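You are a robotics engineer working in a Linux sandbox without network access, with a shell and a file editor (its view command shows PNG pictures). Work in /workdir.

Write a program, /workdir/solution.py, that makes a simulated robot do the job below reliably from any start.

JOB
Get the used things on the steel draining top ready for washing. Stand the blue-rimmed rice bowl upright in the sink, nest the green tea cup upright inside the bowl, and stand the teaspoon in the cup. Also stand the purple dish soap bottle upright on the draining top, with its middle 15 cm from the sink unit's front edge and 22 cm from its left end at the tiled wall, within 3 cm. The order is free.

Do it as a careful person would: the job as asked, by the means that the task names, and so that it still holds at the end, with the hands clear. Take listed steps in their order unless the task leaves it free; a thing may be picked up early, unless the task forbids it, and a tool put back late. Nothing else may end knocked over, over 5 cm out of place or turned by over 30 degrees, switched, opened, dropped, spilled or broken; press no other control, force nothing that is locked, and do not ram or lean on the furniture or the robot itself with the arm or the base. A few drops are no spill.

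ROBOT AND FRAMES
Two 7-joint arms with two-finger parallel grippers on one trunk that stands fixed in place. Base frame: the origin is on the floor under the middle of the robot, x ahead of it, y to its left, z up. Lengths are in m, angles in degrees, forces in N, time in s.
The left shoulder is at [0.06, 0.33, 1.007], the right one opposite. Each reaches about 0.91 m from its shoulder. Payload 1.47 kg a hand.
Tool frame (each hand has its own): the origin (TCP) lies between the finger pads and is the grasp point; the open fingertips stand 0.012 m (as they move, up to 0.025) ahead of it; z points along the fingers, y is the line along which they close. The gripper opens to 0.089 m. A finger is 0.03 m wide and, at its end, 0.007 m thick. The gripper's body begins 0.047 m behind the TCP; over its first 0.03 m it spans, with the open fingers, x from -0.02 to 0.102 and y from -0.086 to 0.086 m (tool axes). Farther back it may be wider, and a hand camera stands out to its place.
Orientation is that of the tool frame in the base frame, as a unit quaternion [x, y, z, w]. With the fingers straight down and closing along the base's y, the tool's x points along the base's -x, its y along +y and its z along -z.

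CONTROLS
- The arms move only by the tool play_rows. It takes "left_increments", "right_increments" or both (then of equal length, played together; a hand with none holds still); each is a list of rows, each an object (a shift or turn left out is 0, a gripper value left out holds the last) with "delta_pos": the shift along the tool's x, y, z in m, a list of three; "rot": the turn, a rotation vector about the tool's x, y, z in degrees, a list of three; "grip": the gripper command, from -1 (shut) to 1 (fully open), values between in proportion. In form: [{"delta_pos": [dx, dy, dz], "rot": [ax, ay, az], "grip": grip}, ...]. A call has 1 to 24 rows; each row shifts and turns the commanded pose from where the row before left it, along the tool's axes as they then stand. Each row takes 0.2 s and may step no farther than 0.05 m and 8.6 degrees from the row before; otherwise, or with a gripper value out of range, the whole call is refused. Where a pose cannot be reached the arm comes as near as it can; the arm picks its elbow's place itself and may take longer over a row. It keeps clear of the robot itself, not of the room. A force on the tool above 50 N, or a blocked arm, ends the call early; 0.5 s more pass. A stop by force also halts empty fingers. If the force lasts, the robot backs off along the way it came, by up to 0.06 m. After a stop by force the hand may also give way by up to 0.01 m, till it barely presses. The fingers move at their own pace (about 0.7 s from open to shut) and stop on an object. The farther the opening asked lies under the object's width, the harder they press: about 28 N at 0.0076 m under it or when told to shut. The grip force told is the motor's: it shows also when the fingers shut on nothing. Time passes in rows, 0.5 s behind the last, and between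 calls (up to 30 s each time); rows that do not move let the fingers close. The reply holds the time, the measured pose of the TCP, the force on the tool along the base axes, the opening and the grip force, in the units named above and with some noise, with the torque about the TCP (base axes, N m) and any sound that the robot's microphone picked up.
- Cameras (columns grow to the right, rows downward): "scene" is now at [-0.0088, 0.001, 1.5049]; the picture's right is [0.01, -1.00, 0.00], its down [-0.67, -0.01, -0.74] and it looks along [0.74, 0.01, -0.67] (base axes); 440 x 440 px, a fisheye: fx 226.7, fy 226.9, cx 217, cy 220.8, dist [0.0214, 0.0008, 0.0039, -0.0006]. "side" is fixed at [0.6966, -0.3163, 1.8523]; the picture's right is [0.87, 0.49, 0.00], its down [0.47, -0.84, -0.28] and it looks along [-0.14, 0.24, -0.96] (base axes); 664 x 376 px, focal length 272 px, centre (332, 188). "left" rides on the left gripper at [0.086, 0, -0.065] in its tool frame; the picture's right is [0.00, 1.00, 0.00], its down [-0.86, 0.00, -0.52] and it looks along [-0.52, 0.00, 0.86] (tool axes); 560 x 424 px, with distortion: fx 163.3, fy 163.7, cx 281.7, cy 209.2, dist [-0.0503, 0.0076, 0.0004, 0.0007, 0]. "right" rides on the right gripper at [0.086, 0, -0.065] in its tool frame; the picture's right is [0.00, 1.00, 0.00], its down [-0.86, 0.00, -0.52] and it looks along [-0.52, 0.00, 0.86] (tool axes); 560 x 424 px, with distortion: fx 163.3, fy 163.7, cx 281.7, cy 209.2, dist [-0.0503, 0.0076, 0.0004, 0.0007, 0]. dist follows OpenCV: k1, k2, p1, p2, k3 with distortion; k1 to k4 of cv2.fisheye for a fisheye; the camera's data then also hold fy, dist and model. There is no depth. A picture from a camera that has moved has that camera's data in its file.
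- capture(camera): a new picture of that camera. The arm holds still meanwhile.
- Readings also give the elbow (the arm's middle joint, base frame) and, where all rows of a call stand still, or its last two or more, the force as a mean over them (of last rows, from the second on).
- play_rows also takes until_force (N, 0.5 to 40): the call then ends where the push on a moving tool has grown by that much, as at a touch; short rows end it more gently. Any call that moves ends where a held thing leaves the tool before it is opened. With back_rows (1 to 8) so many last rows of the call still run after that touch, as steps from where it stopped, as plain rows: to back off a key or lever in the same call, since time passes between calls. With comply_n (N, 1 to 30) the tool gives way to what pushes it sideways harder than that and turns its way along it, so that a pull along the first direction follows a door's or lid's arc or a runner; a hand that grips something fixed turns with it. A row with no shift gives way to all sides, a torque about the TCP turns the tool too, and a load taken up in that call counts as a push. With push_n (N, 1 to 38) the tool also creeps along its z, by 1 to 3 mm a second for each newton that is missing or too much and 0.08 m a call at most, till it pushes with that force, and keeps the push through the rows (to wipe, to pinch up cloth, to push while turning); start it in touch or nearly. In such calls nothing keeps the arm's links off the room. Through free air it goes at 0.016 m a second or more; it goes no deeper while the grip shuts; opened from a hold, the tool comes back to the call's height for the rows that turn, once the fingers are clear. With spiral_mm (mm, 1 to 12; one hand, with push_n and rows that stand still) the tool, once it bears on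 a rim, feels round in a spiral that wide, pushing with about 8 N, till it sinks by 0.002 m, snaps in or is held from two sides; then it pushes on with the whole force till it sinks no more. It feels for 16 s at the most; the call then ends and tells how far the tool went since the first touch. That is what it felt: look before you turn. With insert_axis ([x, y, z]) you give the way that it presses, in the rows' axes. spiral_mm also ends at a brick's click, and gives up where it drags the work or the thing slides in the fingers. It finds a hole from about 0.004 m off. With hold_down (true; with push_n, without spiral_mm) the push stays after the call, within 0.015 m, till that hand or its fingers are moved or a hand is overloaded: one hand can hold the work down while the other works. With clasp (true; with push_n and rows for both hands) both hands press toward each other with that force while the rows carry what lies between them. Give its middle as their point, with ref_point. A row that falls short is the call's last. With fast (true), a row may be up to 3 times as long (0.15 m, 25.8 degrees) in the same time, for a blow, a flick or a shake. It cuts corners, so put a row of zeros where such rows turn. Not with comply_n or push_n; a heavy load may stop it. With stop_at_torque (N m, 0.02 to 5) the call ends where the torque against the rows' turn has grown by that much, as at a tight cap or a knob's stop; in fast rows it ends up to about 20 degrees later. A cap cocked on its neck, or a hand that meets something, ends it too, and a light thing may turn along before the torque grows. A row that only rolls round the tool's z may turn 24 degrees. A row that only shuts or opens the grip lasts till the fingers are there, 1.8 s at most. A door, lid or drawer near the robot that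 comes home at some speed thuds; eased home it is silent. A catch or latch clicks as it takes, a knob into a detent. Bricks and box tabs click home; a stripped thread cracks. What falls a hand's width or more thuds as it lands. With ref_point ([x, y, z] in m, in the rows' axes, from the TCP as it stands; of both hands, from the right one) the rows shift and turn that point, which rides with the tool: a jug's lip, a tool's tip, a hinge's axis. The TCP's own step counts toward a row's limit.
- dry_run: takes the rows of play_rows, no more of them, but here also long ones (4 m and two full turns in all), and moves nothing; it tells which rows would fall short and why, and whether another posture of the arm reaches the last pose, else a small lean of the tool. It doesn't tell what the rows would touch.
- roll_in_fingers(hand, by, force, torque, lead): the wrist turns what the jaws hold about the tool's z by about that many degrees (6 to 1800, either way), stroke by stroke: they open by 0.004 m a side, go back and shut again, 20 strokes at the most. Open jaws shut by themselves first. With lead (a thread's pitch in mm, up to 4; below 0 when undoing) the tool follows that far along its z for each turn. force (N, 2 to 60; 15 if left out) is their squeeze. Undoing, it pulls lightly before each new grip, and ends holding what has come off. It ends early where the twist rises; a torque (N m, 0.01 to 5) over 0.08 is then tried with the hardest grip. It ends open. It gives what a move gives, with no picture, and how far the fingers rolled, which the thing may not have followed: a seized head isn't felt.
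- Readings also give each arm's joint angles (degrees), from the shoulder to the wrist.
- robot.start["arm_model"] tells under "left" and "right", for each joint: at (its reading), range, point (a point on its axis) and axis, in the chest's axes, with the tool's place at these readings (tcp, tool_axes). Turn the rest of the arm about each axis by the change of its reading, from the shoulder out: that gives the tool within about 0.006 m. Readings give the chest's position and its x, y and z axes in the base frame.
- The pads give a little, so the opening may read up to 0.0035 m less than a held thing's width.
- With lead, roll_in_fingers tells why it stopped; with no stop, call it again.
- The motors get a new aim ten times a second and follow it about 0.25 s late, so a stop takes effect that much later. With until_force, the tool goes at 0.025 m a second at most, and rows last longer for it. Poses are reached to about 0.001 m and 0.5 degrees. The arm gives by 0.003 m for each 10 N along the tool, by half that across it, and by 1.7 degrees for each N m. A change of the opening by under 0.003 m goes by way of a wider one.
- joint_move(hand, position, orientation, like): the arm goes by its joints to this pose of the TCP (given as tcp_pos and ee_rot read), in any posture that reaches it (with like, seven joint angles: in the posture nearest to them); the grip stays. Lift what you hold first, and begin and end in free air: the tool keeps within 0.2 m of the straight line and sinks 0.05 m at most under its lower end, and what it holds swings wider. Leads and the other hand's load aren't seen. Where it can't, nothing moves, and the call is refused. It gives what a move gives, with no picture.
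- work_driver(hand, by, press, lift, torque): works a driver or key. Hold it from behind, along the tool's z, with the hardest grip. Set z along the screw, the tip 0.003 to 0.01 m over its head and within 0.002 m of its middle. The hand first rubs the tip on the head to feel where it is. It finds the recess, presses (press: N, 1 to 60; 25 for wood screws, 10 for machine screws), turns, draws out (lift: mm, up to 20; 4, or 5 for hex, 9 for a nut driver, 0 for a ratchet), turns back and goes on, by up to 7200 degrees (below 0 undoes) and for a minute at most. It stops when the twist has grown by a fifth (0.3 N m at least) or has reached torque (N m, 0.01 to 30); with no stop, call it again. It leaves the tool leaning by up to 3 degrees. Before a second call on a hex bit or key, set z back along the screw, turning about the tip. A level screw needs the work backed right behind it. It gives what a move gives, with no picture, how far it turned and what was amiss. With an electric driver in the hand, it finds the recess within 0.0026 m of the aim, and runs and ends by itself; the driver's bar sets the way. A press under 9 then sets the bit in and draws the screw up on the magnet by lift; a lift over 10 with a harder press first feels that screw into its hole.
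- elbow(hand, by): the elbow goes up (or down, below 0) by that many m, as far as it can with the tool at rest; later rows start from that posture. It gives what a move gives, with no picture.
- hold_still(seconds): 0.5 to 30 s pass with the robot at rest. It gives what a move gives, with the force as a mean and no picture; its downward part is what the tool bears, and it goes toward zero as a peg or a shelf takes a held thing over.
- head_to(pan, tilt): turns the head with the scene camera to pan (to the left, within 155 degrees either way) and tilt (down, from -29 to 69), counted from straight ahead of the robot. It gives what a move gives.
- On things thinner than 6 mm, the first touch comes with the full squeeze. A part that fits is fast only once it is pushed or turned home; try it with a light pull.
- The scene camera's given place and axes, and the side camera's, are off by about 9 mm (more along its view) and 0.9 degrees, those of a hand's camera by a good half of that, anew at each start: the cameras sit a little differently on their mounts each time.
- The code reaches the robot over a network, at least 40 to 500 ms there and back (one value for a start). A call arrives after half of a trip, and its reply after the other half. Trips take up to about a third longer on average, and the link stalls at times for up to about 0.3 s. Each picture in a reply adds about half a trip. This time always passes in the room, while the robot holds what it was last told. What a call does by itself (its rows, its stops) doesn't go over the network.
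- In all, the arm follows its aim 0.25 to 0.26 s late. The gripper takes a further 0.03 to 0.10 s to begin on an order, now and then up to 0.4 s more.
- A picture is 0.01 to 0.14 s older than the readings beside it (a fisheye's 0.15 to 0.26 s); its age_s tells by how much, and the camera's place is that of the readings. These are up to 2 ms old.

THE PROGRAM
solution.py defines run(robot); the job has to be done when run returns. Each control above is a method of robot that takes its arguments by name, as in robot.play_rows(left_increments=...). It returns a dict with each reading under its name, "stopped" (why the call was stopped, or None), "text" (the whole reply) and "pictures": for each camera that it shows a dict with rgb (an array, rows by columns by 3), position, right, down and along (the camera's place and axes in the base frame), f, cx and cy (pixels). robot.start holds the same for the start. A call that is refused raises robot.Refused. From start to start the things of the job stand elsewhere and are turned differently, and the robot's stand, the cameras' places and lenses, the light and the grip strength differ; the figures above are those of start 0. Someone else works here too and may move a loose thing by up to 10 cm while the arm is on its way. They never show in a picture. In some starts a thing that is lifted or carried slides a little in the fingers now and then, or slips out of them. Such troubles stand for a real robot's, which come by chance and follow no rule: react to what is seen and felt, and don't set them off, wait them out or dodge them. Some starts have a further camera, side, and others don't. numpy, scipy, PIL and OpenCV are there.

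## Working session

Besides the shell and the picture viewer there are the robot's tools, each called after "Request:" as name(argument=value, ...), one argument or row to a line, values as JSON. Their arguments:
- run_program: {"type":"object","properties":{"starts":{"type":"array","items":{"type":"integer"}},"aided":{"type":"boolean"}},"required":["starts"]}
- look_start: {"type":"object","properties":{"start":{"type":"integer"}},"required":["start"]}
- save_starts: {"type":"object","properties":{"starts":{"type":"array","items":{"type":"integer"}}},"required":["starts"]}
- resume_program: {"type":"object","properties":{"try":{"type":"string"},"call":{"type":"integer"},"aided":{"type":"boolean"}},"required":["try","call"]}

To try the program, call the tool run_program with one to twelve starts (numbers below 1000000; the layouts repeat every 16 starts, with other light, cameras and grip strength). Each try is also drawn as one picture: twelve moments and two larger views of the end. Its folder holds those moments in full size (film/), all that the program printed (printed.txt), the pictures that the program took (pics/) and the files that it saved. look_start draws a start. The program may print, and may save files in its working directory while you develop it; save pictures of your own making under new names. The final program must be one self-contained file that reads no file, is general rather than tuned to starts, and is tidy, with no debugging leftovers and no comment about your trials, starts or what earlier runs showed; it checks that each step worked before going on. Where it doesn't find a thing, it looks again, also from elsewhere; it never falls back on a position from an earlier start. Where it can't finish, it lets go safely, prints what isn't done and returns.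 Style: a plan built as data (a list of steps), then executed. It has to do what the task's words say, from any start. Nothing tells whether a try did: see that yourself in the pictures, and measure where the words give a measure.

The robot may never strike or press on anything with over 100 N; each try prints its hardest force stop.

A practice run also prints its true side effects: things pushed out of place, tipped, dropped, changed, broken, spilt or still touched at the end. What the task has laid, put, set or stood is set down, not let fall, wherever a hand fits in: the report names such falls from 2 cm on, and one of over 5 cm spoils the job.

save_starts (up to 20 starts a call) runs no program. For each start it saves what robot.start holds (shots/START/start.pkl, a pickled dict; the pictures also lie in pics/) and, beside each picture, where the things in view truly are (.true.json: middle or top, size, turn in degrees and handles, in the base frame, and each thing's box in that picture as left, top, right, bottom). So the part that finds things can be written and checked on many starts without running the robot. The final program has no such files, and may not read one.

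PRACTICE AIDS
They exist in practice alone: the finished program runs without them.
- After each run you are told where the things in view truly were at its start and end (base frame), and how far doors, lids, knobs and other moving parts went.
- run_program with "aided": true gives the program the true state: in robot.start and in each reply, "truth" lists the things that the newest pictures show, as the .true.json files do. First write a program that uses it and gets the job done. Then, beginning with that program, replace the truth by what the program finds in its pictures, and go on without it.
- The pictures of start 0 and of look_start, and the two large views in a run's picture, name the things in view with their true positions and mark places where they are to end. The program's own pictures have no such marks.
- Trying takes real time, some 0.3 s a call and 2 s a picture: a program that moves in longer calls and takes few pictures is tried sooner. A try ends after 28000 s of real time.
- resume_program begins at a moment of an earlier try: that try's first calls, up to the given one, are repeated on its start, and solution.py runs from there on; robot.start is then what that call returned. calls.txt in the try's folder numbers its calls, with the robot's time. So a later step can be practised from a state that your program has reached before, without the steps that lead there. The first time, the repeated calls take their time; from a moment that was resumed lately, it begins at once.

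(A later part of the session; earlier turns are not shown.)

```bash
cd /workdir && cat src/30_arm.py src/50_motion.py
```

```text
# ---------------------------------------------------------------- model of an arm

OPEN = 0.089
# Spheres round the right arm with all joints at 0: link, centre from the shoulder, radius.
LINK_SPHERES = [
    (2, (0, 0, .10), .055), (2, (0, 0, .17), .05), (2, (.03, 0, .24), .05),
    (2, (.0525, .02, .293), .055), (2, (.0525, -.03, .293), .055),
    (3, (.0525, -.08, .293), .055), (3, (.015, -.08, .338), .055), (3, (-.025, -.075, .385), .055),
    (3, (-.025, -.035, .39), .052), (3, (-.025, 0, .395), .052), (3, (-.025, 0, .445), .05),
    (3, (-.025, 0, .49), .05), (4, (-.025, -.04, .54), .042), (4, (-.025, -.06, .585), .042),
    (4, (-.025, -.058, .6355), .05), (5, (-.025, -.02, .6355), .046), (5, (-.025, .018, .6355), .047),
    (5, (-.065, .01, .64), .046), (5, (-.101, 0, .643), .05), (5, (-.101, 0, .685), .044),
    (5, (-.101, 0, .72), .05),
]
UPPER_ARM, WRIST_ON = slice(0, 5), slice(14, None)
LINK_MARGIN, WRIST_MARGIN, HAND_MARGIN, SELF_MARGIN = 0.018, 0.012, 0.007, 0.03     # when a move is planned
LEAST_GAP = 0.003                                                                   # when it is made
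JOINT_MARGIN = np.radians(7)
ELBOW_BEND = np.radians([30, 172])
SEED_RANGE = np.radians([[-70, -45, -40, 50, -130, 0, -170], [90, 50, 100, 150, 130, 140, 170]])
EASY_POSTURE, EASY_RANGE = np.radians([[0, -5, 25, 105, 0, 80, 0], [55, 45, 55, 60, 80, 70, 200]])


def finger_pivot(opening):
    """Where a finger hinges (tool y and z) at this opening; its tip lies 0.061 farther along z."""
    side = opening / 2 + 0.026
    return side, -0.091 + np.sqrt(0.055 ** 2 - (side - 0.035) ** 2)


def fingertip_reach(opening):
    return finger_pivot(opening)[1] + 0.061


def hand_spheres(opening):
    """Rows of x, y, z, radius and margin round the gripper, in the tool frame."""
    side, depth = finger_pivot(opening)
    knuckle = np.arctan2(depth + 0.091, side - 0.035) - np.radians(22)
    pad = opening / 2
    body = [(0, .016, -.122, .043), (0, .025, -.09, .034), (0, .03, -.067, .024),
            (0, .035 + .048 * np.cos(knuckle), -.091 + .048 * np.sin(knuckle), .012)]
    finger = [(0, side, depth, .011), (0, pad + .016, depth + .016, .013)]
    for x in (-1, 1):
        finger += [(x * .008, pad + .008, depth + .028, .009), (x * .0095, pad + .005, depth + .043, .007),
                   (x * .0115, pad + .0035, depth + .0575, .0042)]
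    half = [row + (HAND_MARGIN,) for row in body] + [row + (FINGER_MARGIN,) for row in finger]
    camera = [(0, 0, -.067, .024), (.055, 0, -.10, .024), (.086, 0, -.07, .027)]
    return np.vstack([half, np.multiply(half, [1, -1, 1, 1, 1]), [row + (HAND_MARGIN,) for row in camera]])


def awkwardness(joints):
    """How far postures are from an easy one, and how near to a straight wrist."""
    return 0.12 * (((joints - EASY_POSTURE) / EASY_RANGE) ** 2).sum(-1) + 0.4 * np.exp(-(joints[..., 5] / 0.3) ** 2)


class Kinematics:
    """Forward and inverse kinematics of one arm, for many postures (radians) at once."""

    def __init__(self, model, chest, mirrored):
        self.points = carry(chest, model["point"])
        self.axes = unit(np.array(model["axis"])) @ chest[:3, :3].T
        self.tool = chest @ pose(np.transpose(model["tool_axes"]), model["tcp"])
        self.limits = np.radians(model["range"])
        self.limits[3] = ELBOW_BEND
        straight = self.links(-np.radians([model["at"]]))[0]
        self.points = np.array([carry(link, point) for link, point in zip(straight, self.points)])
        self.axes = np.einsum("jab,jb->ja", straight[:, :3, :3], self.axes)
        self.tool = straight[6] @ self.tool
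        self.sphere_links = [link for link, _, _ in LINK_SPHERES]
        centres = np.array([centre for _, centre, _ in LINK_SPHERES]) * [1, -1 if mirrored else 1, 1]
        self.sphere_centres = self.points[1] + centres @ chest[:3, :3].T
        self.sphere_sizes = np.array([(radius, LINK_MARGIN if link < 4 else WRIST_MARGIN)
                                      for link, _, radius in LINK_SPHERES])
        self.flange = np.hstack([carry(inverse(self.tool), self.sphere_centres), self.sphere_sizes])[-3:]

    def links(self, joints):
        frames, frame = [], np.eye(4)
        for axis, point, angle in zip(self.axes, self.points, joints.T):
            cross = np.cross(np.eye(3), axis)
            rotation = (np.eye(3) + np.sin(angle)[:, None, None] * cross
                        + (1 - np.cos(angle))[:, None, None] * (cross @ cross))
            frame = frame @ pose(rotation, point - rotation @ point)
            frames.append(frame)
        return np.stack(frames, 1)

    def forward(self, joints):
        return self.links(joints)[:, 6] @ self.tool

    def approach(self, joints, targets, damping=1e-5, longest=0.6):
        """One least-motion step toward the targets, the way the arm itself follows a row."""
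        links = self.links(joints)
        tools = links[:, 6] @ self.tool
        axes = np.einsum("njab,jb->nja", links[..., :3, :3], self.axes)
        points = np.einsum("njab,jb->nja", links[..., :3, :3], self.points) + links[..., :3, 3]
        rates = np.concatenate([np.cross(axes, tools[:, None, :3, 3] - points), axes], -1)
        wanted = np.concatenate(difference(tools, targets), -1)[..., None]
        step = (rates @ np.linalg.solve(np.swapaxes(rates, 1, 2) @ rates + damping * np.eye(6), wanted))[..., 0]
        return joints + step * np.minimum(1, longest / (np.abs(step).max(1, keepdims=True) + 1e-9))

    def reaches(self, joints, targets):
        distance, angle = apart(self.forward(joints), targets)
        return (distance < 0.002) & (angle < 1)

    def postures(self, targets, tries, random):
        """Several postures for each target: the targets' indices and the joints."""
        index = np.repeat(np.arange(len(targets)), tries)
        joints = random.uniform(*SEED_RANGE, (len(index), 7))
        for damping in [1e-2] * 7 + [1e-4] * 7:
            joints = (self.approach(joints, targets[index], damping) + np.pi) % (2 * np.pi) - np.pi
        good = self.reaches(joints, targets[index]) & (self.joint_slack(joints) > 0)
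        return index[good], joints[good]

    def joint_slack(self, joints):
        """Room to the joints' ends, scaled to compare with clearances."""
        room = np.minimum(joints - self.limits[:, 0], self.limits[:, 1] - joints).min(-1)
        return 0.15 * (room - JOINT_MARGIN)

    def spheres(self, joints, tool_spheres):
        """Centres (postures x spheres x 3), radii and margins of the arm and what rides on it."""
        links = self.links(joints)
        own = links[:, self.sphere_links]
        arm = np.einsum("nsab,sb->nsa", own[..., :3, :3], self.sphere_centres) + own[..., :3, 3]
        tools = links[:, 6] @ self.tool
        hand = tool_spheres[:, :3] @ np.swapaxes(tools[:, :3, :3], 1, 2) + tools[:, None, :3, 3]
        sizes = np.vstack([self.sphere_sizes, tool_spheres[:, 3:]])
        return np.concatenate([arm, hand], 1), sizes[:, 0], sizes[:, 1]


# ---------------------------------------------------------------- moving an arm

MOST_ROWS = 24
BRISK, CAREFUL, SLOW = 0.045, 0.028, 0.012      # longest step of a row
DEGREES_PER_METRE = 180                         # how a turn counts against a step
LEVERAGE = [1, 1, 1, 1, 0.5, 0.5, 0.15]         # how far each joint moves the arm, roughly
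NO_LOAD = np.zeros((0, 5))
SURFACE = "surface"

# How a move is made: the fingers' width, the spheres of their load, the thing that is out of the
# way because it is carried, and what fingers and load may touch.
Bearing = namedtuple("Bearing", "width load carried touching", defaults=(NO_LOAD, None, ()))


class Arm:
    """One arm: its readings, how clear a posture is, and its moves."""

    def __init__(self, world, name):
        self.world, self.name, self.robot = world, name, world.robot
        start = world.readings
        chest = pose(np.transpose(start["chest axes"]), start["chest position"])
        self.model = Kinematics(start["arm_model"][name], chest, mirrored=name == "left")
        self.aim = self.tool
        self.width = OPEN
        self.held, self.in_hand, self.grip = None, None, None
        self.camera_error, self.empty_views = np.eye(4), []

    def reading(self, what):
        return self.world.readings[f"{self.name}_{what}"]

    @property
    def joints(self):
        return np.radians(self.reading("joint angles"))

    @property
    def tool(self):
        return pose(Rotation.from_quat(self.reading("ee_rot")).as_matrix(), self.reading("tcp_pos"))

    @property
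    def bearing(self):
        load = self.held.carried(self.in_hand) if self.held else NO_LOAD
        return Bearing(np.clip(self.reading("opening"), 0, OPEN), load, self.held)

    def spheres(self, joints, bearing):
        return self.model.spheres(joints, np.vstack([hand_spheres(bearing.width), bearing.load]))

    def slack(self, joints, bearing):
        """Clearance beyond its margin of every sphere in every posture; the last column is the joints'."""
        centres, radii, margins = self.spheres(joints, bearing)
        slack = np.minimum(self.world.slack(centres, radii, margins, bearing),
                           self.robot_distance(centres, radii) - SELF_MARGIN - radii)
        return np.column_stack([slack, self.model.joint_slack(joints)])

    def hand_slack(self, tools, bearing):
        """The least clearance of the hand alone at each of these poses."""
        spheres = np.vstack([self.model.flange, hand_spheres(bearing.width), bearing.load])
        return self.world.slack(carry(tools, spheres[:, :3]), spheres[:, 3], spheres[:, 4], bearing).min(-1)

    def robot_distance(self, centres, radii):
        """Distance of this arm's spheres from the trunk, the other arm and its own upper arm."""
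        other = self.world.other_arm(self)
        there, sizes, _ = other.spheres(other.joints[None], other.bearing)
        squares = (centres ** 2).sum(-1)[..., None] - 2 * centres @ there[0].T + (there[0] ** 2).sum(-1)
        nearest = (np.sqrt(np.maximum(squares, 0)) - sizes).min(-1)
        for box in ROBOT_BOXES:
            nearest = np.minimum(nearest, box_distance(centres, *box))
        for cylinder in ROBOT_CYLINDERS:
            nearest = np.minimum(nearest, cylinder_distance(centres, *cylinder))
        for arm in (self, other):
            shoulder = arm.model.points[1]
            column = cylinder_distance(centres[:, WRIST_ON], shoulder - 0.3 * UP, shoulder + 0.06 * UP, 0.09)
            nearest[:, WRIST_ON] = np.minimum(nearest[:, WRIST_ON], column)
        upper = np.linalg.norm(centres[:, WRIST_ON, None] - centres[:, None, UPPER_ARM], axis=-1)
        nearest[:, WRIST_ON] = np.minimum(nearest[:, WRIST_ON], (upper - radii[UPPER_ARM]).min(-1))
        return nearest

    def play(self, rows, **options):
        """Play rows; tells why they stopped, or None."""
        for first in range(0, len(rows), MOST_ROWS):
            increments = {f"{self.name}_increments": rows[first:first + MOST_ROWS]}
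            stopped = self.world.call("play_rows", **increments, **options)["stopped"]
            if stopped:
                return stopped
        return None

    def links_clear(self, poses):
        """Whether the arm's links, whose touch is not felt, keep off everything on the way through these poses."""
        postures = [self.joints[None]]
        for target in poses:
            postures.append(self.model.approach(self.model.approach(postures[-1], target[None]), target[None]))
        centres, radii, _ = self.model.spheres(np.vstack(postures), NO_LOAD)
        gaps = self.world.slack(centres, radii, 0, self.bearing)
        return (gaps >= np.minimum(gaps[0] - 0.002, LEAST_GAP)).all()

    def trace(self, poses, **options):
        """Go through the poses, one a row; tells why that stopped, or None."""
        if not self.links_clear(poses):
            raise Trouble(f"the {self.name} arm has no room to go on")
        rows, before = [], self.aim
        for target in poses:
            step, before = inverse(before) @ target, target
            spin = Rotation.from_matrix(step[:3, :3]).as_rotvec(degrees=True)
            rows.append({"delta_pos": step[:3, 3].tolist(), "rot": spin.tolist()})
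        stopped = self.play(rows, **options)
        distance, angle = apart(before, self.tool)
        if stopped or distance > 0.008 or angle > 3:
            self.aim = self.tool
            return stopped or "it fell short"
        self.aim = before
        return None

    def follow(self, *targets, pace=BRISK):
        """Go straight to each target in turn, easing in and out."""
        for target in targets:
            distance, angle = apart(self.aim, target)
            if distance < 0.0003 and angle < 0.1:
                continue
            count = max(1, int(np.ceil(np.pi / 2 * max(distance, angle / DEGREES_PER_METRE) / pace)))
            calls = int(np.ceil(count / MOST_ROWS))
            shares = (1 - np.cos(np.linspace(0, np.pi, int(np.ceil(count / calls)) + 1)[1:])) / 2
            for left in range(calls, 0, -1):
                stopped = self.trace([blend(self.aim, target, share / left) for share in shares])
                if stopped:
                    raise Trouble(f"the {self.name} arm did not arrive: {stopped}")

    def feel(self, target, force=3.0, step=0.004):
        """Go slowly toward the target till something is touched; tells whether it was."""
        count = max(1, int(np.ceil(apart(self.aim, target)[0] / step)))
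        poses = [blend(self.aim, target, (k + 1) / count) for k in range(count)]
        return self.trace(poses, until_force=force) is not None

    def set_width(self, *widths):
        """Open or shut the fingers to each width in turn; tells the width that they then have."""
        self.width = widths[-1]
        if self.play([{"grip": float(np.clip(2 * width / OPEN - 1, -1, 1))} for width in widths]):
            self.aim = self.tool
        return self.reading("opening")

    def go_to_one_of(self, tools, costs, what):
        """Take the hand to the best of these poses that the arm reaches with room to spare."""
        usable = cheapest(costs, self.hand_slack(tools, self.bearing) > 0.01, 60)
        self.travel(Rehearsal.starting_at(self, tools[usable], costs[usable], self.bearing).best(what).start)

    def travel(self, goal):
        """Go by the joints to a posture, round whatever is in the way."""
        for _ in range(3):
            stretches = self.joint_path(goal)
            if all(self.joint_move(joints) for joints in stretches[:-1]):
                self.joint_move(goal)
                return
        raise Trouble(f"the {self.name} arm did not take up its posture")

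    def joint_move(self, joints, halvings=2):
        """One stretch of a joint path, in halves if it is refused; tells whether the arm ended in that posture."""
        target = self.model.forward(joints[None])[0]
        try:
            stopped = self.world.call(
                "joint_move", hand=self.name, position=target[:3, 3].tolist(), like=np.degrees(joints).tolist(),
                orientation=Rotation.from_matrix(target[:3, :3]).as_quat().tolist())["stopped"]
        except Refusal:
            if not halvings:
                raise
            return self.joint_move((self.joints + joints) / 2, halvings - 1) and self.joint_move(joints, halvings - 1)
        self.aim = self.tool if stopped else target
        if stopped:
            raise Trouble(f"the {self.name} arm did not arrive: {stopped}")
        wanted, reached = self.model.spheres(np.array([joints, self.joints]), NO_LOAD)[0]
        return np.linalg.norm(wanted - reached, axis=-1).max() < 0.03

    def joint_path(self, goal):
        """Postures that lead to the goal by clear stretches, each straight in the joints."""
        start, random, bearing = self.joints, self.world.random, self.bearing
        ends = self.slack(np.array([start, goal]), bearing) - 0.002

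        def clear(origins, targets, room):
            """Which stretches keep room, or near the path's ends as much as those have."""
            origins, targets = np.broadcast_arrays(np.atleast_2d(origins), np.atleast_2d(targets))
            alive = np.arange(len(origins))
            for shares in ([.5], [.25, .75], np.arange(1, 8, 2) / 8, np.arange(1, 32, 2) / 32):
                if len(alive):
                    share = np.reshape(shares, (-1, 1, 1))
                    joints = (origins[alive] * (1 - share) + targets[alive] * share).reshape(-1, 7)
                    away = [0.06 * np.linalg.norm((joints - end) * LEVERAGE, axis=1)[:, None] for end in (start, goal)]
                    needed = np.minimum(room, np.minimum(ends[0] + away[0], ends[1] + away[1]))
                    roomy = (self.slack(joints, bearing) >= needed)[:, :-1]
                    alive = alive[roomy.reshape(len(shares), len(alive), -1).all((0, 2))][:40]
            return alive

        for room, spread in [(0.02, 0.25), (0.015, 0.4), (0.008, 0.5)] + [(0.0, 0.35), (0.0, 0.7)] * 3:
            if len(clear(start, goal, room)):
                return in_stretches([start, goal])
            share, roll, stray = random.uniform(0, 1, (3, 400, 1))
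            share = np.hstack([share] * 6 + [roll])
            vias = start * (1 - share) + goal * share + spread * np.sqrt(stray) * random.normal(size=(400, 7))
            slack = self.slack(vias, bearing)
            vias = vias[(slack[:, :-1].min(1) > room) & (slack[:, -1] > 0)]
            vias = vias[np.argsort(np.linalg.norm(vias - start, axis=1) + np.linalg.norm(vias - goal, axis=1))]
            first, second = np.meshgrid(clear(start, vias, room), clear(vias, goal, room))
            paths = np.stack(np.broadcast_arrays(start, vias[first.ravel()], vias[second.ravel()], goal), 1)
            lengths = np.linalg.norm(np.diff(paths, axis=1), axis=-1)
            paths = paths[np.argsort(lengths.sum(1) + 0.5 * (lengths[:, 1] > 0))[:150]]
            for path in paths[clear(paths[:, 1], paths[:, 2], room)]:
                return in_stretches(path)
        raise Trouble(f"no clear way for the {self.name} arm")


def in_stretches(path):
    """The postures of a joint path, cut short enough for the tool to stay near its straight lines."""
    return [start + (end - start) * (k + 1) / count
            for start, end in zip(path, path[1:])
            for count in [int(np.ceil(np.abs(end - start).max() / np.radians(110)))]
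            for k in range(count)]


def cheapest(costs, allowed, most):
    """Indices of the allowed candidates that cost least."""
    indices = np.flatnonzero(allowed)
    return indices[np.argsort(costs[indices], kind="stable")][:most]


Candidate = namedtuple("Candidate", "index start end cost")


class Rehearsal:
    """Many candidate ways of doing a move, followed in thought and thinned out leg by leg."""

    def __init__(self, arm, index, joints, costs):
        self.arm, self.index, self.start, self.joints, self.cost = arm, index, joints, joints, costs

    @classmethod
    def going_on(cls, arm, joints, costs):
        """Candidates that all begin in one posture."""
        return cls(arm, np.arange(len(costs)), np.tile(joints, (len(costs), 1)), costs)

    @classmethod
    def starting_at(cls, arm, tools, costs, bearing, near=None):
        """Candidates that begin at these poses in any posture, best near to the present one or another."""
        if not len(tools):
            return cls.going_on(arm, arm.joints, costs)
        index, joints = arm.model.postures(tools, max(10, 300 // len(tools)), arm.world.random)
        effort = awkwardness(joints) + 0.06 * np.linalg.norm(joints - (arm.joints if near is None else near), axis=1)
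        rehearsal = cls(arm, index, joints, costs[index] + effort)
        return rehearsal.judge(arm.slack(joints, bearing).min(1) - 0.004) if len(index) else rehearsal

    def judge(self, slack):
        """Charge for little clearance and keep the best candidates that have some."""
        self.cost = self.cost + np.exp(-np.maximum(slack, 0) / 0.008)
        return self.keep(cheapest(self.cost, slack > 0, 200))

    def keep(self, chosen):
        self.index, self.start, self.joints, self.cost = (
            part[chosen] for part in (self.index, self.start, self.joints, self.cost))
        return self

    def leg(self, targets, bearing):
        """Follow each candidate in a straight line to its target."""
        if not len(self.index):
            return self
        model = self.arm.model
        origins, targets = model.forward(self.joints), targets[self.index]
        distance, angle = apart(origins, targets)
        count = int(np.ceil(max(distance.max() / 0.025, angle.max() / 9, 1)))
        least = np.full(len(targets), np.inf)
        for k in range(count):
            before, between = self.joints, blend(origins, targets, (k + 1) / count)
            self.joints = model.approach(model.approach(before, between), between)
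            smooth = model.reaches(self.joints, between) & (np.abs(self.joints - before).max(1) < 0.4)
            least = np.minimum(least, self.arm.slack(self.joints, bearing).min(1))
            alive = smooth & (least > 0)
            origins, targets, least = origins[alive], targets[alive], least[alive]
            if not len(self.keep(alive).index):
                break
        return self.judge(least)

    def __iter__(self):
        return (Candidate(*parts) for parts in zip(self.index, self.start, self.joints, self.cost))

    def best(self, what):
        for candidate in self:
            return candidate
        raise Trouble(f"no clear way to {what}")
```

```bash
cd /workdir && cat src/60_world.py
```

```text
# ---------------------------------------------------------------- what is known of the scene

GOOD_MATCH, FAIR_MATCH, POOR_MATCH = 0.8, 0.5, 0.4      # share of a coloured outline that a picture bears out
SURE_SPOON, FAIR_SPOON = 0.8, 0.55      # scores of a spoon found anywhere, and of one where it was before
SURE_HANDLE, FAIR_HANDLE = 0.55, 0.4    # the same of a spoon that stands in the cup
CLOSE_LOOK, WIDE_LOOK = 0.22, 0.3       # distances of the camera
SHARP = 0.007                           # doubt of a place that has been seen from close by
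PRESS = 0.003                           # how far a planned touch may overlap


class World:
    """The robot's readings, the sink unit and the things, kept up to date by looking."""

    def __init__(self, robot):
        self.robot, self.readings = robot, dict(robot.start)
        self.random = np.random.default_rng(0)
        self.things = {thing.name: thing for thing in (rice_bowl(), tea_cup(), soap_bottle(), teaspoon())}
        self.bowl, self.cup, self.bottle, self.spoon = self.things.values()
        self.arms = {name: Arm(self, name) for name in ("left", "right")}
        self.unit, self.surveyed = None, False
        self.just_seen = set()
        for arm in self.arms.values():
            self.view_from(arm, robot.start["pictures"][arm.name])

    def call(self, control, **arguments):
        try:
            reply = getattr(self.robot, control)(**arguments)
        except self.robot.Refused as refusal:
            raise Refusal(f"{control} was refused: {refusal}") from None
        self.readings.update(reply)
        self.just_seen.clear()
        return reply

    def other_arm(self, arm):
        return next(other for other in self.arms.values() if other is not arm)

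    def resting(self):
        """The things whose place is known and that no hand holds."""
        held = [arm.held for arm in self.arms.values()]
        return [thing for thing in self.things.values() if thing.pose is not None and thing not in held]

    def on_unit(self, points):
        return carry(inverse(self.unit), points)

    def slack(self, centres, radii, margins, bearing):
        """Clearance of spheres from the room and the things, beyond their margins."""
        local = self.on_unit(centres)
        gaps = {thing.name: thing.distance(centres) for thing in self.resting() if thing is not bearing.carried}
        gaps[SURFACE] = surface_distance(local)
        nearest = fitting_distance(local)
        if not self.surveyed:
            nearest = np.minimum(nearest - 0.02, box_distance(local, (0, -1, 0), (1, 1, TOP + 0.19)))
        for name, gap in gaps.items():
            if name in bearing.touching:
                gap[(margins <= FINGER_MARGIN) & (gap > radii - PRESS)] = np.inf
            nearest = np.minimum(nearest, gap)
        return nearest - radii - margins

    def room_for(self, thing, places):
        """The thing's least clearance, at each of these poses, from all but the surface that it rests on."""
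        return self.slack(carry(places, thing.spheres[:, :3]), *thing.spheres[:, 3:].T,
                          Bearing(0, NO_LOAD, thing, [SURFACE])).min(-1)

    def level_under(self, thing, point):
        """The height of what would bear the thing at this point; NaN off the unit."""
        x, y, _ = self.on_unit(point)
        bowl = self.bowl
        if thing is not bowl and bowl in self.resting() and tilt_of(bowl.pose) < 20:
            if np.linalg.norm((point - bowl.centre)[:2]) < 0.035:
                return bowl.pose[2, 3] + BOWL_FLOOR
        if inside_sink(np.array([x, y, TOP])) > 0:
            return SINK_FLOOR
        return TOP if 0 < x < 0.5 and RIGHT_END < y < LEFT_END else np.nan

    def picture(self, arm):
        """A new view from the hand; the first ones with it empty also show how its camera sits."""
        self.call("hold_still", seconds=0.5)
        return self.view_from(arm, self.call("capture", camera=arm.name)["pictures"][arm.name])

    @staticmethod
    def view_from(arm, picture):
        view = View(picture, arm)
        if arm.reading("opening") > OPEN - 0.003 and len(arm.empty_views) < 3:
            arm.empty_views.append(view)
            arm.camera_error = camera_error(arm.empty_views)
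        return view

    def study(self, view, wanted=None):
        """Note where the view shows the things; tells whether the wanted one was among them."""
        seen = []
        for thing in self.things.values():
            if all(arm.held is not thing for arm in self.arms.values()):
                locate = self.locate_spoon if thing is self.spoon else self.locate_coloured
                found = locate(view, thing, thing is wanted)
                if found is not None:
                    self.note_place(view, thing, found, thing is wanted)
                    seen.append(thing)
        return wanted in seen

    def note_place(self, view, thing, found, wanted):
        """Take a sighting over, unless it only blurs what a closer one has shown."""
        sight = view.place[:3, 3] - carry(found, thing.middle)
        doubt = 0.02 * np.linalg.norm(sight) / np.sqrt(max(unit(sight)[2], 0.2))
        moved = thing.pose is None or thing.stray(found) > 1.3 * doubt + 0.002
        if doubt < 1.3 * thing.doubt or thing.pose is None or (moved and (wanted or doubt < SHARP)):
            thing.pose, thing.doubt = found, doubt
        if doubt < SHARP:
            self.just_seen.add(thing)

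    def levels(self):
        """For the top and the sink's floor: the corner of a grid over it, and the cells where a thing may rest."""
        cells = np.dstack([*np.indices((290, 540)) * PITCH, np.zeros((290, 540))]) + [-0.04, -0.54, 0]
        within = box_distance(cells, (0.005, RIGHT_END, 0), (0.48, LEFT_END, 0)) <= 0
        yield self.unit @ shift(cells[0, 0] + TOP * UP), within & (inside_sink(cells + TOP * UP) < 0.01)
        yield self.unit @ shift(cells[0, 0] + SINK_FLOOR * UP), inside_sink(cells + SINK_FLOOR * UP) > 0

    def settled(self, thing, place):
        """The pose in which the thing would come to rest from there."""
        rest = thing.rest_near(place)
        middle, level = carry(place, thing.middle), self.level_under(thing, carry(place, thing.middle))
        turned = place[:3, :3] @ rest[:3, :3].T
        resting = turn(UP, heading_of(turned[:2, 0] + [turned[1, 1], -turned[0, 1]])) @ rest
        return shift([*(middle - carry(resting, thing.middle))[:2], TOP if np.isnan(level) else level]) @ resting

    def locate_coloured(self, view, thing, wanted):
        """The thing's pose as the view shows it, or None."""
        fits = []
        for start, needed in self.guesses(view, thing, wanted):
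            found, match = fit_outline(view, thing, self.settled(thing, start), [0.05, 0.05, 0, 0, 0, 40])
            if match >= needed and abs(thing.lowest(found) - self.level_under(thing, carry(found, thing.middle))) < 0.015:
                fits.append((found, match))
                if match >= GOOD_MATCH and tilt_of(found) < 45:
                    break
        found = max(fits, key=lambda fit: fit[1], default=(None, 0))[0]
        return cap_foremost(view, found) if fits and thing is self.bottle and tilt_of(found) > 45 else found

    def guesses(self, view, thing, wanted):
        """Poses in which the view might show the thing, likely ones first, and the match that each needs."""
        if thing.pose is not None:
            yield thing.pose, POOR_MATCH
        needed = FAIR_MATCH if wanted or thing.pose is None else GOOD_MATCH
        rests = thing.rests if wanted else thing.rests[:1]
        if thing is not self.bottle:
            rests = rests[1:]
            for corner, free in self.levels():
                yield from ((start, needed) for start in standing_dishes(view, thing, corner, free))
        for rest, ray, level in itertools.product(rests, patch_middles(view, thing.colour), (TOP, SINK_FLOOR)):
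            middle = view.meets_level(ray, level + 0.8 * carry(rest, thing.middle)[2])
            if self.level_under(thing, middle) == level:
                for resting in turn(UP, np.arange(0, 360 if tilt_of(rest) else 180, 45)) @ rest:
                    yield shift(middle - carry(resting, thing.middle)) @ resting, needed + 0.2 * (tilt_of(rest) > 0)

    def locate_spoon(self, view, spoon, wanted):
        """The spoon's pose as the view shows it, standing in the cup or lying somewhere, or None."""
        lay = spoon.pose is not None and tilt_of(spoon.pose) < 30
        if self.cup in self.just_seen and self.cup.pose[2, 3] < TOP - 0.1:
            near = spoon.pose is not None and np.linalg.norm((spoon.centre - self.cup.centre)[:2]) < 0.07
            found, score = standing_spoon(view, self.cup.pose)
            if (near and score > FAIR_HANDLE) or (spoon.pose is None and score > SURE_HANDLE):
                return found
        solids = [carry(thing.pose, thing.spheres[:, :3]) for thing in self.resting() if thing is not spoon]
        bare = copy.copy(view).hide(solids + [carry(self.unit, circle(LID_RADIUS, 0.005) + LID)])

        def refined(start):
            return climb(lambda poses: spoon_score(bare, poses), start, [0.001, 0.001, 0, 0, 0, 1.5], 2)

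        fits = []
        if lay:
            near = around(self.settled(spoon, spoon.pose), [0.002, 0.002, 0, 0, 0, 3], [4, 4, 0, 0, 0, 2])
            found, score = refined(best_of(lambda poses: spoon_score(bare, poses), near)[0])
            if score > SURE_SPOON:
                return found
            fits += [(found, score)] * int(wanted and score > FAIR_SPOON)
        if wanted or spoon.pose is None:
            for corner, free in self.levels():
                fits += [fit for fit in map(refined, lying_spoons(bare, corner, free)) if fit[1] > SURE_SPOON]
        return max(fits, key=lambda fit: fit[1], default=(None, 0))[0]

    def bears_out(self, view, thing):
        """Whether as much of the thing as the view shows lies where the thing was last seen."""
        if thing is self.spoon:
            near = around(thing.pose, [0.001, 0.001, 0, 0, 0, 1.5], [2, 3, 0, 0, 0, 1])
            return mean_shown(spoon_edges(view, near), 20).max() > FAIR_SPOON
        return outline_matches(view, thing, thing.pose, 4)[1] > POOR_MATCH

    def check_hold(self, arm):
        """Make sure that the hand still holds its thing, and see how that sits in the fingers now."""
        thing, view = arm.held, self.picture(arm)
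        if not arm.grip.holds(arm.reading("opening")):
            raise Trouble(f"the {thing.name} has slipped out of the fingers")
        start = view.tool @ arm.in_hand
        found, match = spoon_in_fingers(view, start) if thing is self.spoon else coloured_in_fingers(view, thing, start)
        if match > FAIR_MATCH:
            arm.in_hand = inverse(view.tool) @ found
        thing.pose, thing.doubt = arm.tool @ arm.in_hand, np.inf
        self.study(view.hide([carry(view.tool @ arm.in_hand, thing.spheres[:, :3])]))
        return match

    def look_at(self, arm, point, distance, shun=(), thing=None):
        """Take the hand's camera where it has a clear view of the point, not near the places to shun."""
        heading, lean, far = combinations(range(0, 360, 30), (-35, -15, 5, 20, 35, 55), (distance, 1.25 * distance))
        tools = tool_attitude(heading, lean)
        sight = (tools @ CAMERA_MOUNT @ turn(AHEAD, 8))[:, :3, 2]
        eyes = point - far[:, None] * sight
        tools = shift(eyes - (tools @ CAMERA_MOUNT)[:, :3, 3]) @ tools
        lines = point - np.linspace(0.05, distance, 12)[:, None] * sight[:, None]
        blocked = self.slack(lines, 0.015, 0, Bearing(0, carried=thing)).min(1) < 0
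        costs = 2.0 * blocked + 0.8 * (1 + sight[:, 2]) + 2 * (far - distance)
        for place in shun:
            costs += 2 * np.exp(-(np.linalg.norm(eyes - place, axis=1) / (0.5 * distance)) ** 2)
        arm.go_to_one_of(tools, costs, "a viewpoint")
        return self.picture(arm)

    def find(self, arm, thing):
        """Look at the thing from close by; where it isn't seen, look again from elsewhere."""
        spots = carry(self.unit, [(0.2, 0.3, TOP), (0.22, -0.1, 0.68), (0.3, -0.35, TOP)])
        spots, shun = list(spots[::-1] if arm.name == "right" else spots) * 2, []
        while thing not in self.just_seen:
            if thing.pose is not None:
                view = self.look_at(arm, thing.centre, CLOSE_LOOK, shun, thing)
            elif spots:
                view = self.look_at(arm, spots.pop(0), WIDE_LOOK, shun)
            else:
                break
            shun.append(view.place[:3, 3])
            if not self.study(view, thing) and len(shun) > 2:
                thing.pose = None
            if len(shun) > 11:
                break
        if thing not in self.just_seen:
            raise Trouble(f"the {thing.name} is nowhere to be seen")
```

```bash
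cd /workdir && cat src/70_handling.py
```

```text
# ---------------------------------------------------------------- ways to hold each thing

class Grip:
    """The tool's pose in the thing's frame, the fingers' width before and in the hold, and a cost.

    Where the height matters most, the fingertips find it by touch.
    """

    def __init__(self, tool, open_width, width, cost, by_touch=False):
        self.tool, self.in_hand = tool, inverse(tool)
        self.open, self.width, self.cost, self.by_touch = open_width, width, cost, by_touch

    def holds(self, opening):
        return max(0.4 * self.width - 0.001, self.width - 0.011) < opening < self.width + 0.012


def bowl_grips():
    """One finger inside and one outside the rim, along the sloping wall."""
    on_wall = shift([0, BOWL_RIM[0] - 0.002, BOWL_RIM[1]]) @ turn(AHEAD, -24)
    return [Grip(turn(UP, round_by) @ on_wall @ tool_attitude(side, lean) @ shift(0.003 * UP), 0.04, 0.005, abs(lean) / 60)
            for round_by, side, lean in combinations(range(0, 360, 15), (0, 180), (-20, 0, 20)).T]


def cup_grips():
    """Across the outside near the rim or, just to carry it as it lies, from rim to foot."""
    across = [Grip(shift((0.07 - 0.00012 * abs(lean)) * UP) @ tool_attitude(heading, lean), OPEN - 0.01 * (abs(lean) > 60),
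                   0.064, abs(lean) / 100 + (not -45 <= lean <= 90))
              for heading, lean in combinations(range(0, 360, 10), (-90, -70, -45, -20, 0, 20, 45, 60, 75, 90, 110)).T]
    along = [Grip(turn(UP, round_by) @ shift([0.012, 0, CUP_RIM[1] / 2]) @ turn(LEFT, 90) @ tool_attitude(side, 0), OPEN,
                  CUP_RIM[1], 2)
             for round_by, side in combinations(range(0, 360, 10), (90, 270)).T]
    return across + along


def bottle_grips():
    """Across the body or, where no finger fits beside that, across the short cap."""
    body = [Grip(shift(height * UP) @ tool_attitude(heading, side * lean) @ shift(-back * UP), width + 0.02, width,
                 abs(lean - 60) / 150 + 8 * (0.128 - height) + 30 * (back - 0.01))
            for heading, side, lean, height, back in combinations(
                range(0, 360, 90), (-1, 1), range(45, 135, 15), (0.128, 0.1, 0.075, 0.05), (0.01, 0.019)).T
            for width in [2 * BOTTLE_HALF[int(heading % 180 == 0)]]]
    cap = [Grip(shift(0.153 * UP) @ tool_attitude(heading, lean) @ shift([0.015 * np.sign(lean), 0, -0.021]),
                0.044, 2 * CAP_RADIUS, 2 + abs(abs(lean) - 60) / 150)
           for heading, lean in combinations(range(0, 360, 15), (-60, 30, 45, 60, 75)).T]
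    return body + cap


def spoon_grips():
    """Across the handle, the fingertips on the ground; leant toward the scoop it can be stood up."""
    width = 0.024
    return [Grip(shift(along * AHEAD) @ tool_attitude(heading, lean) @ inverse(lowest_tip(width, lean)), width, 0.008,
                 abs(lean - 25) / 60 + 10 * (along + 0.035) + heading / 250, by_touch=True)
            for heading, lean, along in combinations((0, 180), (-20, 0, 12, 20, 30, 45), (-0.035, -0.02)).T]


def presses(thing):
    """Shut fingertips on top of a lying thing, best with an edge across it."""
    ends, grips = carry(thing.pose, thing.ends), []
    for share in (0.25, 0.45, 0.65):
        above = ends[0] + share * (ends[1] - ends[0]) + 0.05 * UP
        spot = inverse(thing.pose) @ shift(above - thing.distance(above) * UP)
        for heading, lean, roll in combinations(range(0, 360, 20), (0, 20, 40), (-30, 0, 30)).T:
            tool = spot @ tool_attitude(heading, lean, roll) @ inverse(lowest_tip(0, lean, roll))
            grips.append(Grip(tool, 0, 0, (lean + abs(roll)) / 100 + 0.5 * bool(lean and roll), by_touch=True))
    return grips


def lowest_tip(width, lean, roll=0):
    """The shift from the TCP to the lowest point of the fingertips."""
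    return shift([-0.015 * np.sign(lean), (width / 2 + 0.007) * np.sign(roll), fingertip_reach(width)])


GRIPS = {"bowl": bowl_grips, "cup": cup_grips, "bottle": bottle_grips, "spoon": spoon_grips}

# ---------------------------------------------------------------- taking a thing from here to there

STANDOFF = 0.07                         # from where the fingers go straight in
FIRST_LIFT, LIFT = 0.012, 0.02          # to try the hold, and then to carry
OVER_PLACE, LAST_LOOK = 0.09, 0.015     # heights from which a place is looked at
ON_SURFACE, IN_DISH = 0.025, 0.01       # how far below or above a place its touch may come
MOST_SLIDE = 0.006                      # in the fingers, before a thing is gripped anew

# Poses in which a thing may be set down, what each costs, and what it may touch there.
Places = namedtuple("Places", "poses costs touching")
Route = namedtuple("Route", "stops down cost")
Pick = namedtuple("Pick", "grip posture cost")


def at_height(thing, tools, in_hand, height):
    """The tool poses moved up or down till the thing's lowest point is at that height."""
    return shift((height - thing.lowest(tools @ in_hand))[..., None] * UP) @ tools


def plan_route(arm, joints, thing, in_hand, grip, places):
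    """The best way to carry the thing, held in this posture, to one of the places; None if there is none."""
    world = arm.world
    lifting, holding = Bearing(grip.width, NO_LOAD, thing, [SURFACE]), Bearing(grip.width, thing.carried(in_hand), thing)
    setting, leaving = holding._replace(touching=places.touching), Bearing(grip.open, NO_LOAD, thing, places.touching)
    here, downs = arm.model.forward(joints[None])[0], places.poses @ inverse(in_hand)
    costs = places.costs + apart(here, downs)[1] / 400
    roomy = cheapest(costs, np.minimum(arm.hand_slack(downs, setting), arm.hand_slack(downs, leaving)) > 0, 60)
    reachable = Rehearsal.starting_at(arm, downs[roomy], costs[roomy], setting, joints).index
    usable = list(dict.fromkeys(roomy[reachable]))[:12]
    if not usable:
        return None
    low = thing.lowest(here @ in_hand)
    heights = [low + LIFT, low + OVER_PLACE] + [TOP + LIFT, TOP + OVER_PLACE] * int(low < TOP - OVER_PLACE)
    twists = (0, -80, 80) if apart(here, downs[usable])[1].max() > 120 else (0,)
    choice, height, detour, twist = combinations(usable, heights, (0, 1), twists)
    downs, costs = downs[choice.astype(int)], costs[choice.astype(int)] + 4 * (height - low) + 0.1 * detour
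    middle = world.on_unit(carry(here @ in_hand, thing.middle))
    off_walls = np.clip(middle, (0, RIGHT_END + 0.06, 0), (0.43, LEFT_END - 0.08, 2)) - middle
    raised = np.broadcast_to(shift(LIFT * UP) @ here, downs.shape)
    lifted = at_height(thing, shift(world.unit[:3, :3] @ off_walls) @ here, in_hand, height)
    over = at_height(thing, downs, in_hand, np.maximum(height, thing.lowest(downs @ in_hand) + LIFT))
    via = blend(lifted, over, 0.3)
    via[twist != 0, :3, :3] = (turn(UP, twist) @ lifted)[twist != 0, :3, :3]
    forward = np.minimum(0.17 - world.on_unit(via[:, :3, 3])[:, 0], 0) * detour
    via = at_height(thing, shift(forward[:, None] * world.unit[:3, 0]) @ via, in_hand, height)
    rehearsal = Rehearsal.going_on(arm, joints, costs + np.abs(twist) / 400)
    rehearsal.leg(raised, lifting).leg(lifted, lifting).leg(via, holding).leg(over, holding)
    rehearsal.leg(downs, setting).leg(downs @ shift(-STANDOFF * UP), leaving)
    routes = (Route([raised[k], lifted[k], via[k], over[k]], downs[k], cost + awkwardness(end))
              for k, _, end, cost in rehearsal)
    return min(routes, key=lambda route: route.cost, default=None)


def tools_for(thing, grips):
    return thing.pose @ np.array([grip.tool for grip in grips])


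def approaches(arm, thing, grips, most):
    """A rehearsal of the fingers coming to the thing, for the best of these grips; they are equally wide open."""
    tools = tools_for(thing, grips)
    costs = np.array([grip.cost for grip in grips]) + arm.world.random.uniform(0, 0.05, len(grips))
    bearing = Bearing(grips[0].open, touching=[SURFACE, thing.name])
    slack = np.where(tools[:, 2, 2] < 0, arm.hand_slack(tools, bearing), -1)
    usable = cheapest(costs + np.exp(-np.maximum(slack, 0) / 0.008), slack > 0, most)
    rehearsal = Rehearsal.starting_at(arm, tools[usable] @ shift(-STANDOFF * UP), costs[usable], Bearing(bearing.width))
    rehearsal.index = usable[rehearsal.index]
    return rehearsal.leg(tools, bearing)


def plan_pick(arm, thing, places):
    """The best way to grip the thing so that it can be taken to the places; without a grip if there is none."""
    every_grip, options = GRIPS[thing.name](), []
    for width in {grip.open for grip in every_grip}:
        grips = [grip for grip in every_grip if grip.open == width]
        lifted = shift(FIRST_LIFT * UP) @ tools_for(thing, grips)
        ways = approaches(arm, thing, grips, 90).leg(lifted, Bearing(grips[0].width, NO_LOAD, thing, [SURFACE]))
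        options += [(grips[way.index], way) for way in ways]
    picks, tried = [], []
    for grip, (_, start, end, cost) in sorted(options, key=lambda pair: pair[1].cost):
        if len(picks) < 4 and len(tried) < 30 and not any(
                grip is other and np.abs(end - joints).max() < 0.6 for other, joints in tried):
            tried.append((grip, end))
            route = plan_route(arm, end, thing, grip.in_hand, grip, places)
            if route:
                picks.append(Pick(grip, start, cost + route.cost))
    return min(picks, key=lambda pick: pick.cost, default=Pick(None, None, np.inf))


def roomier_shifts(world, thing):
    """Level shifts that leave a lying thing on its ground with more room above it, the best first."""
    heading, length = combinations(range(0, 360, 30), (0.04, 0.07, 0.1))
    shifts = shift((turn(UP, heading)[:, :3, 0] * length[:, None]))
    ends = carry(np.concatenate([[np.eye(4)], shifts]) @ thing.pose, thing.ends)
    above = ends[:, :, None] + np.outer((0.1, 0.2, 0.3), UP)
    room = np.minimum(world.slack(above, 0, 0, Bearing(0, carried=thing)), 0.1).mean((1, 2))
    below = world.on_unit(ends[1:]) * [1, 1, 0] + (thing.lowest(thing.pose) - 0.03) * UP
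    borne = (surface_distance(below) < -0.02) & (np.linalg.norm((below - DRAIN)[..., :2], axis=-1) > DRAIN_RADIUS)
    clear = np.min([world.room_for(thing, blend(np.eye(4), shifts, share) @ thing.pose) for share in (0.4, 0.7, 1)], 0)
    return shifts[cheapest(0.03 * length - room[1:], borne.all(1) & (clear > 0) & (room[1:] > room[0] + 0.003), 12)]


def spots_on_top(world, thing):
    """Places on the draining top to set a thing down, upright or as it lay, and take it anew; best pointing left."""
    rests = np.array([np.eye(4)] + [rest for rest in [thing.rest_near(thing.pose)] if tilt_of(rest) > 0])
    rests[:, :2, 3] -= carry(rests, thing.middle[None])[:, 0, :2]
    x, y, yaw, lying = combinations((0.09, 0.15, 0.21), (0.25, 0.31, 0.38), range(0, 360, 30), range(len(rests)))
    costs = 4 * np.hypot(x - 0.17, y - 0.28) + 1.5 * (1 - np.sin(np.radians(yaw))) + 2 * lying
    spots = world.unit @ shift(np.column_stack([x, y, 0 * x + TOP])) @ turn(UP, yaw)
    return Places(spots @ rests[lying.astype(int)], costs, [SURFACE])


def reach_for(arm, thing, grip, posture):
    """Bring the fingers to the thing, looking again on the way; tells whether they got there."""
    arm.set_width(grip.open)
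    arm.travel(posture)
    look_before_taking(arm, thing)
    target = thing.pose @ grip.tool
    bearing = Bearing(grip.open, touching=[SURFACE, thing.name])
    Rehearsal.going_on(arm, arm.joints, np.zeros(1)).leg(target[None], bearing).best(f"the {thing.name}")
    arm.follow(target @ shift(-STANDOFF * UP), pace=CAREFUL)
    if grip.by_touch:
        arm.feel(shift(0.004 * UP) @ target)
        return arm.feel(shift(-0.005 * UP) @ target, step=0.001) and apart(arm.tool, target)[0] < 0.006
    arm.feel(target)
    return apart(arm.tool, target)[0] < 0.004 and arm.world.bears_out(arm.world.picture(arm), thing)


def pick_up(arm, thing, pick):
    """Bring the open fingers round the thing and shut them."""
    grip = pick.grip
    if not (reach_for(arm, thing, grip, pick.posture) and grip.holds(arm.set_width(grip.width + 0.004, 0))):
        let_go(arm, thing, grip.open)
        raise Trouble(f"the fingers did not get hold of the {thing.name}")
    arm.held, arm.grip = thing, grip
    arm.in_hand = grip.in_hand if grip.by_touch else inverse(arm.tool) @ thing.pose


def draw_out(arm, thing):
    """Press on a lying thing and draw it to where it has more room; tells whether there was a way to."""
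    grips = presses(thing)
    pressing, tools = approaches(arm, thing, grips, 60), tools_for(thing, grips)
    for move in roomier_shifts(arm.world, thing):
        for way in copy.copy(pressing).leg(move @ tools, Bearing(0, NO_LOAD, thing, [SURFACE])):
            if reach_for(arm, thing, grips[way.index], way.start):
                start, poses = arm.tool, [blend(arm.aim, move @ arm.aim, share) for share in np.linspace(0, 1, 20)]
                arm.trace(poses, push_n=5, insert_axis=(-start[2, :3]).tolist())
                arm.aim, thing.pose = arm.tool, shift(difference(start, arm.tool)[0] * [1, 1, 0]) @ thing.pose
            let_go(arm, thing, 0)
            return True
    return False


def look_before_taking(arm, thing):
    """Make sure, with the hand just before it, that the thing is still about where the grip was planned."""
    world, before, view = arm.world, thing.pose, arm.world.picture(arm)
    if not (world.study(view, thing) or world.bears_out(view, thing)):
        raise Moved(f"the {thing.name} is not to be seen where it was")
    if thing is not world.spoon:
        alike = thing.pose @ turn(UP, np.arange(0, 360, 180 if thing is world.bottle else 1))
        thing.pose = alike[np.argmin(apart(alike, before)[1])]
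    distance, angle = apart(before, thing.pose)
    if distance > 0.012 or angle > 15:
        raise Moved(f"the {thing.name} is not where it was")


def let_go(arm, thing, width):
    """Open the fingers and draw them back from the thing."""
    if arm.held:
        thing.pose = arm.tool @ arm.in_hand
    thing.doubt, arm.held = np.inf, None
    arm.set_width(min(arm.reading("opening") + 0.008, width), width)
    back = -arm.aim[:3, 2]
    ways = np.array([far * way for far in (STANDOFF, STANDOFF / 2) for way in (back, unit(back + UP), UP)])
    bearing = Bearing(width, NO_LOAD, thing, [SURFACE, *arm.world.things])
    for way in Rehearsal.going_on(arm, arm.joints, 2.0 * np.arange(len(ways))).leg(shift(ways) @ arm.aim, bearing):
        arm.follow(shift(ways[way.index]) @ arm.aim, pace=CAREFUL)
        break


def try_hold(arm):
    """Lift the held thing a little and look at it; if it has slid in the fingers, put it back."""
    thing, before = arm.held, arm.in_hand
    arm.follow(shift(FIRST_LIFT * UP) @ arm.aim, pace=SLOW)
    arm.world.check_hold(arm)
    sunk = (arm.tool - arm.tool @ arm.in_hand @ inverse(before))[2, 3]
    if sunk > MOST_SLIDE and arm.feel(shift(-FIRST_LIFT * UP) @ arm.aim, force=2.5, step=0.002):
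        let_go(arm, thing, arm.grip.open)
        raise Trouble(f"the {thing.name} has slid in the fingers")


def set_down(arm, places_now):
    """Carry what the hand holds to one of its places, lower it till it touches, and let it go."""
    thing = arm.held
    try_hold(arm)
    places = places_now()
    route = plan_route(arm, arm.joints, thing, arm.in_hand, arm.grip, places)
    if route is None:
        raise NoRoute(f"no clear way to carry the {thing.name}")
    arm.follow(*route.stops, pace=CAREFUL)
    if arm.aim[2, 3] > route.down[2, 3] + OVER_PLACE + 0.01:
        arm.follow(shift(OVER_PLACE * UP) @ route.down, pace=CAREFUL)
    down, touched = line_up(arm, places_now, route.down), False
    if arm.aim[2, 3] > down[2, 3] + LAST_LOOK + 0.01:
        touched = arm.feel(shift(LAST_LOOK * UP) @ down)
        down = down if touched else line_up(arm, places_now, down)
    leeway = ON_SURFACE if SURFACE in places.touching else IN_DISH
    touched = touched or arm.feel(shift(-leeway * UP) @ down, force=2.5, step=0.002)
    dbg("   touch", touched, round(arm.tool[2, 3] - down[2, 3], 4))
    if arm.tool[2, 3] > down[2, 3] + leeway:
        raise Trouble(f"the {thing.name} met something above its place")
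    let_go(arm, thing, arm.grip.open)


def set_aside(arm):
    """Set the held thing on a free spot of the top; where no straight way leads there, first go by the joints."""
    spots = spots_on_top(arm.world, arm.held)
    try:
        set_down(arm, lambda: spots)
    except NoRoute:
        arm.go_to_one_of(shift(OVER_PLACE * UP) @ spots.poses @ inverse(arm.in_hand), spots.costs, "a free spot")
        raise


def set_down_here(arm):
    """Lower the held thing onto whatever lies below it."""
    if not arm.feel(at_height(arm.held, arm.aim, arm.in_hand, SINK_FLOOR - ON_SURFACE)):
        raise Trouble(f"there is nothing under the {arm.held.name}")
    let_go(arm, arm.held, arm.grip.open)


def line_up(arm, places_now, planned):
    """Look at the held thing and its place and bring it right above that; tells the tool's pose down there."""
    arm.world.check_hold(arm)
    downs = places_now().poses @ inverse(arm.in_hand)
    distance, angle = apart(planned, downs)
    nearest = np.argmin(distance + angle / 500)
    if distance[nearest] > 0.025 or angle[nearest] > 20:
        raise Moved(f"the {arm.held.name} is not above its place")
    down = downs[nearest]
    arm.follow(shift(max(arm.aim[2, 3] - down[2, 3], LAST_LOOK) * UP) @ down, pace=SLOW)
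    return down
```

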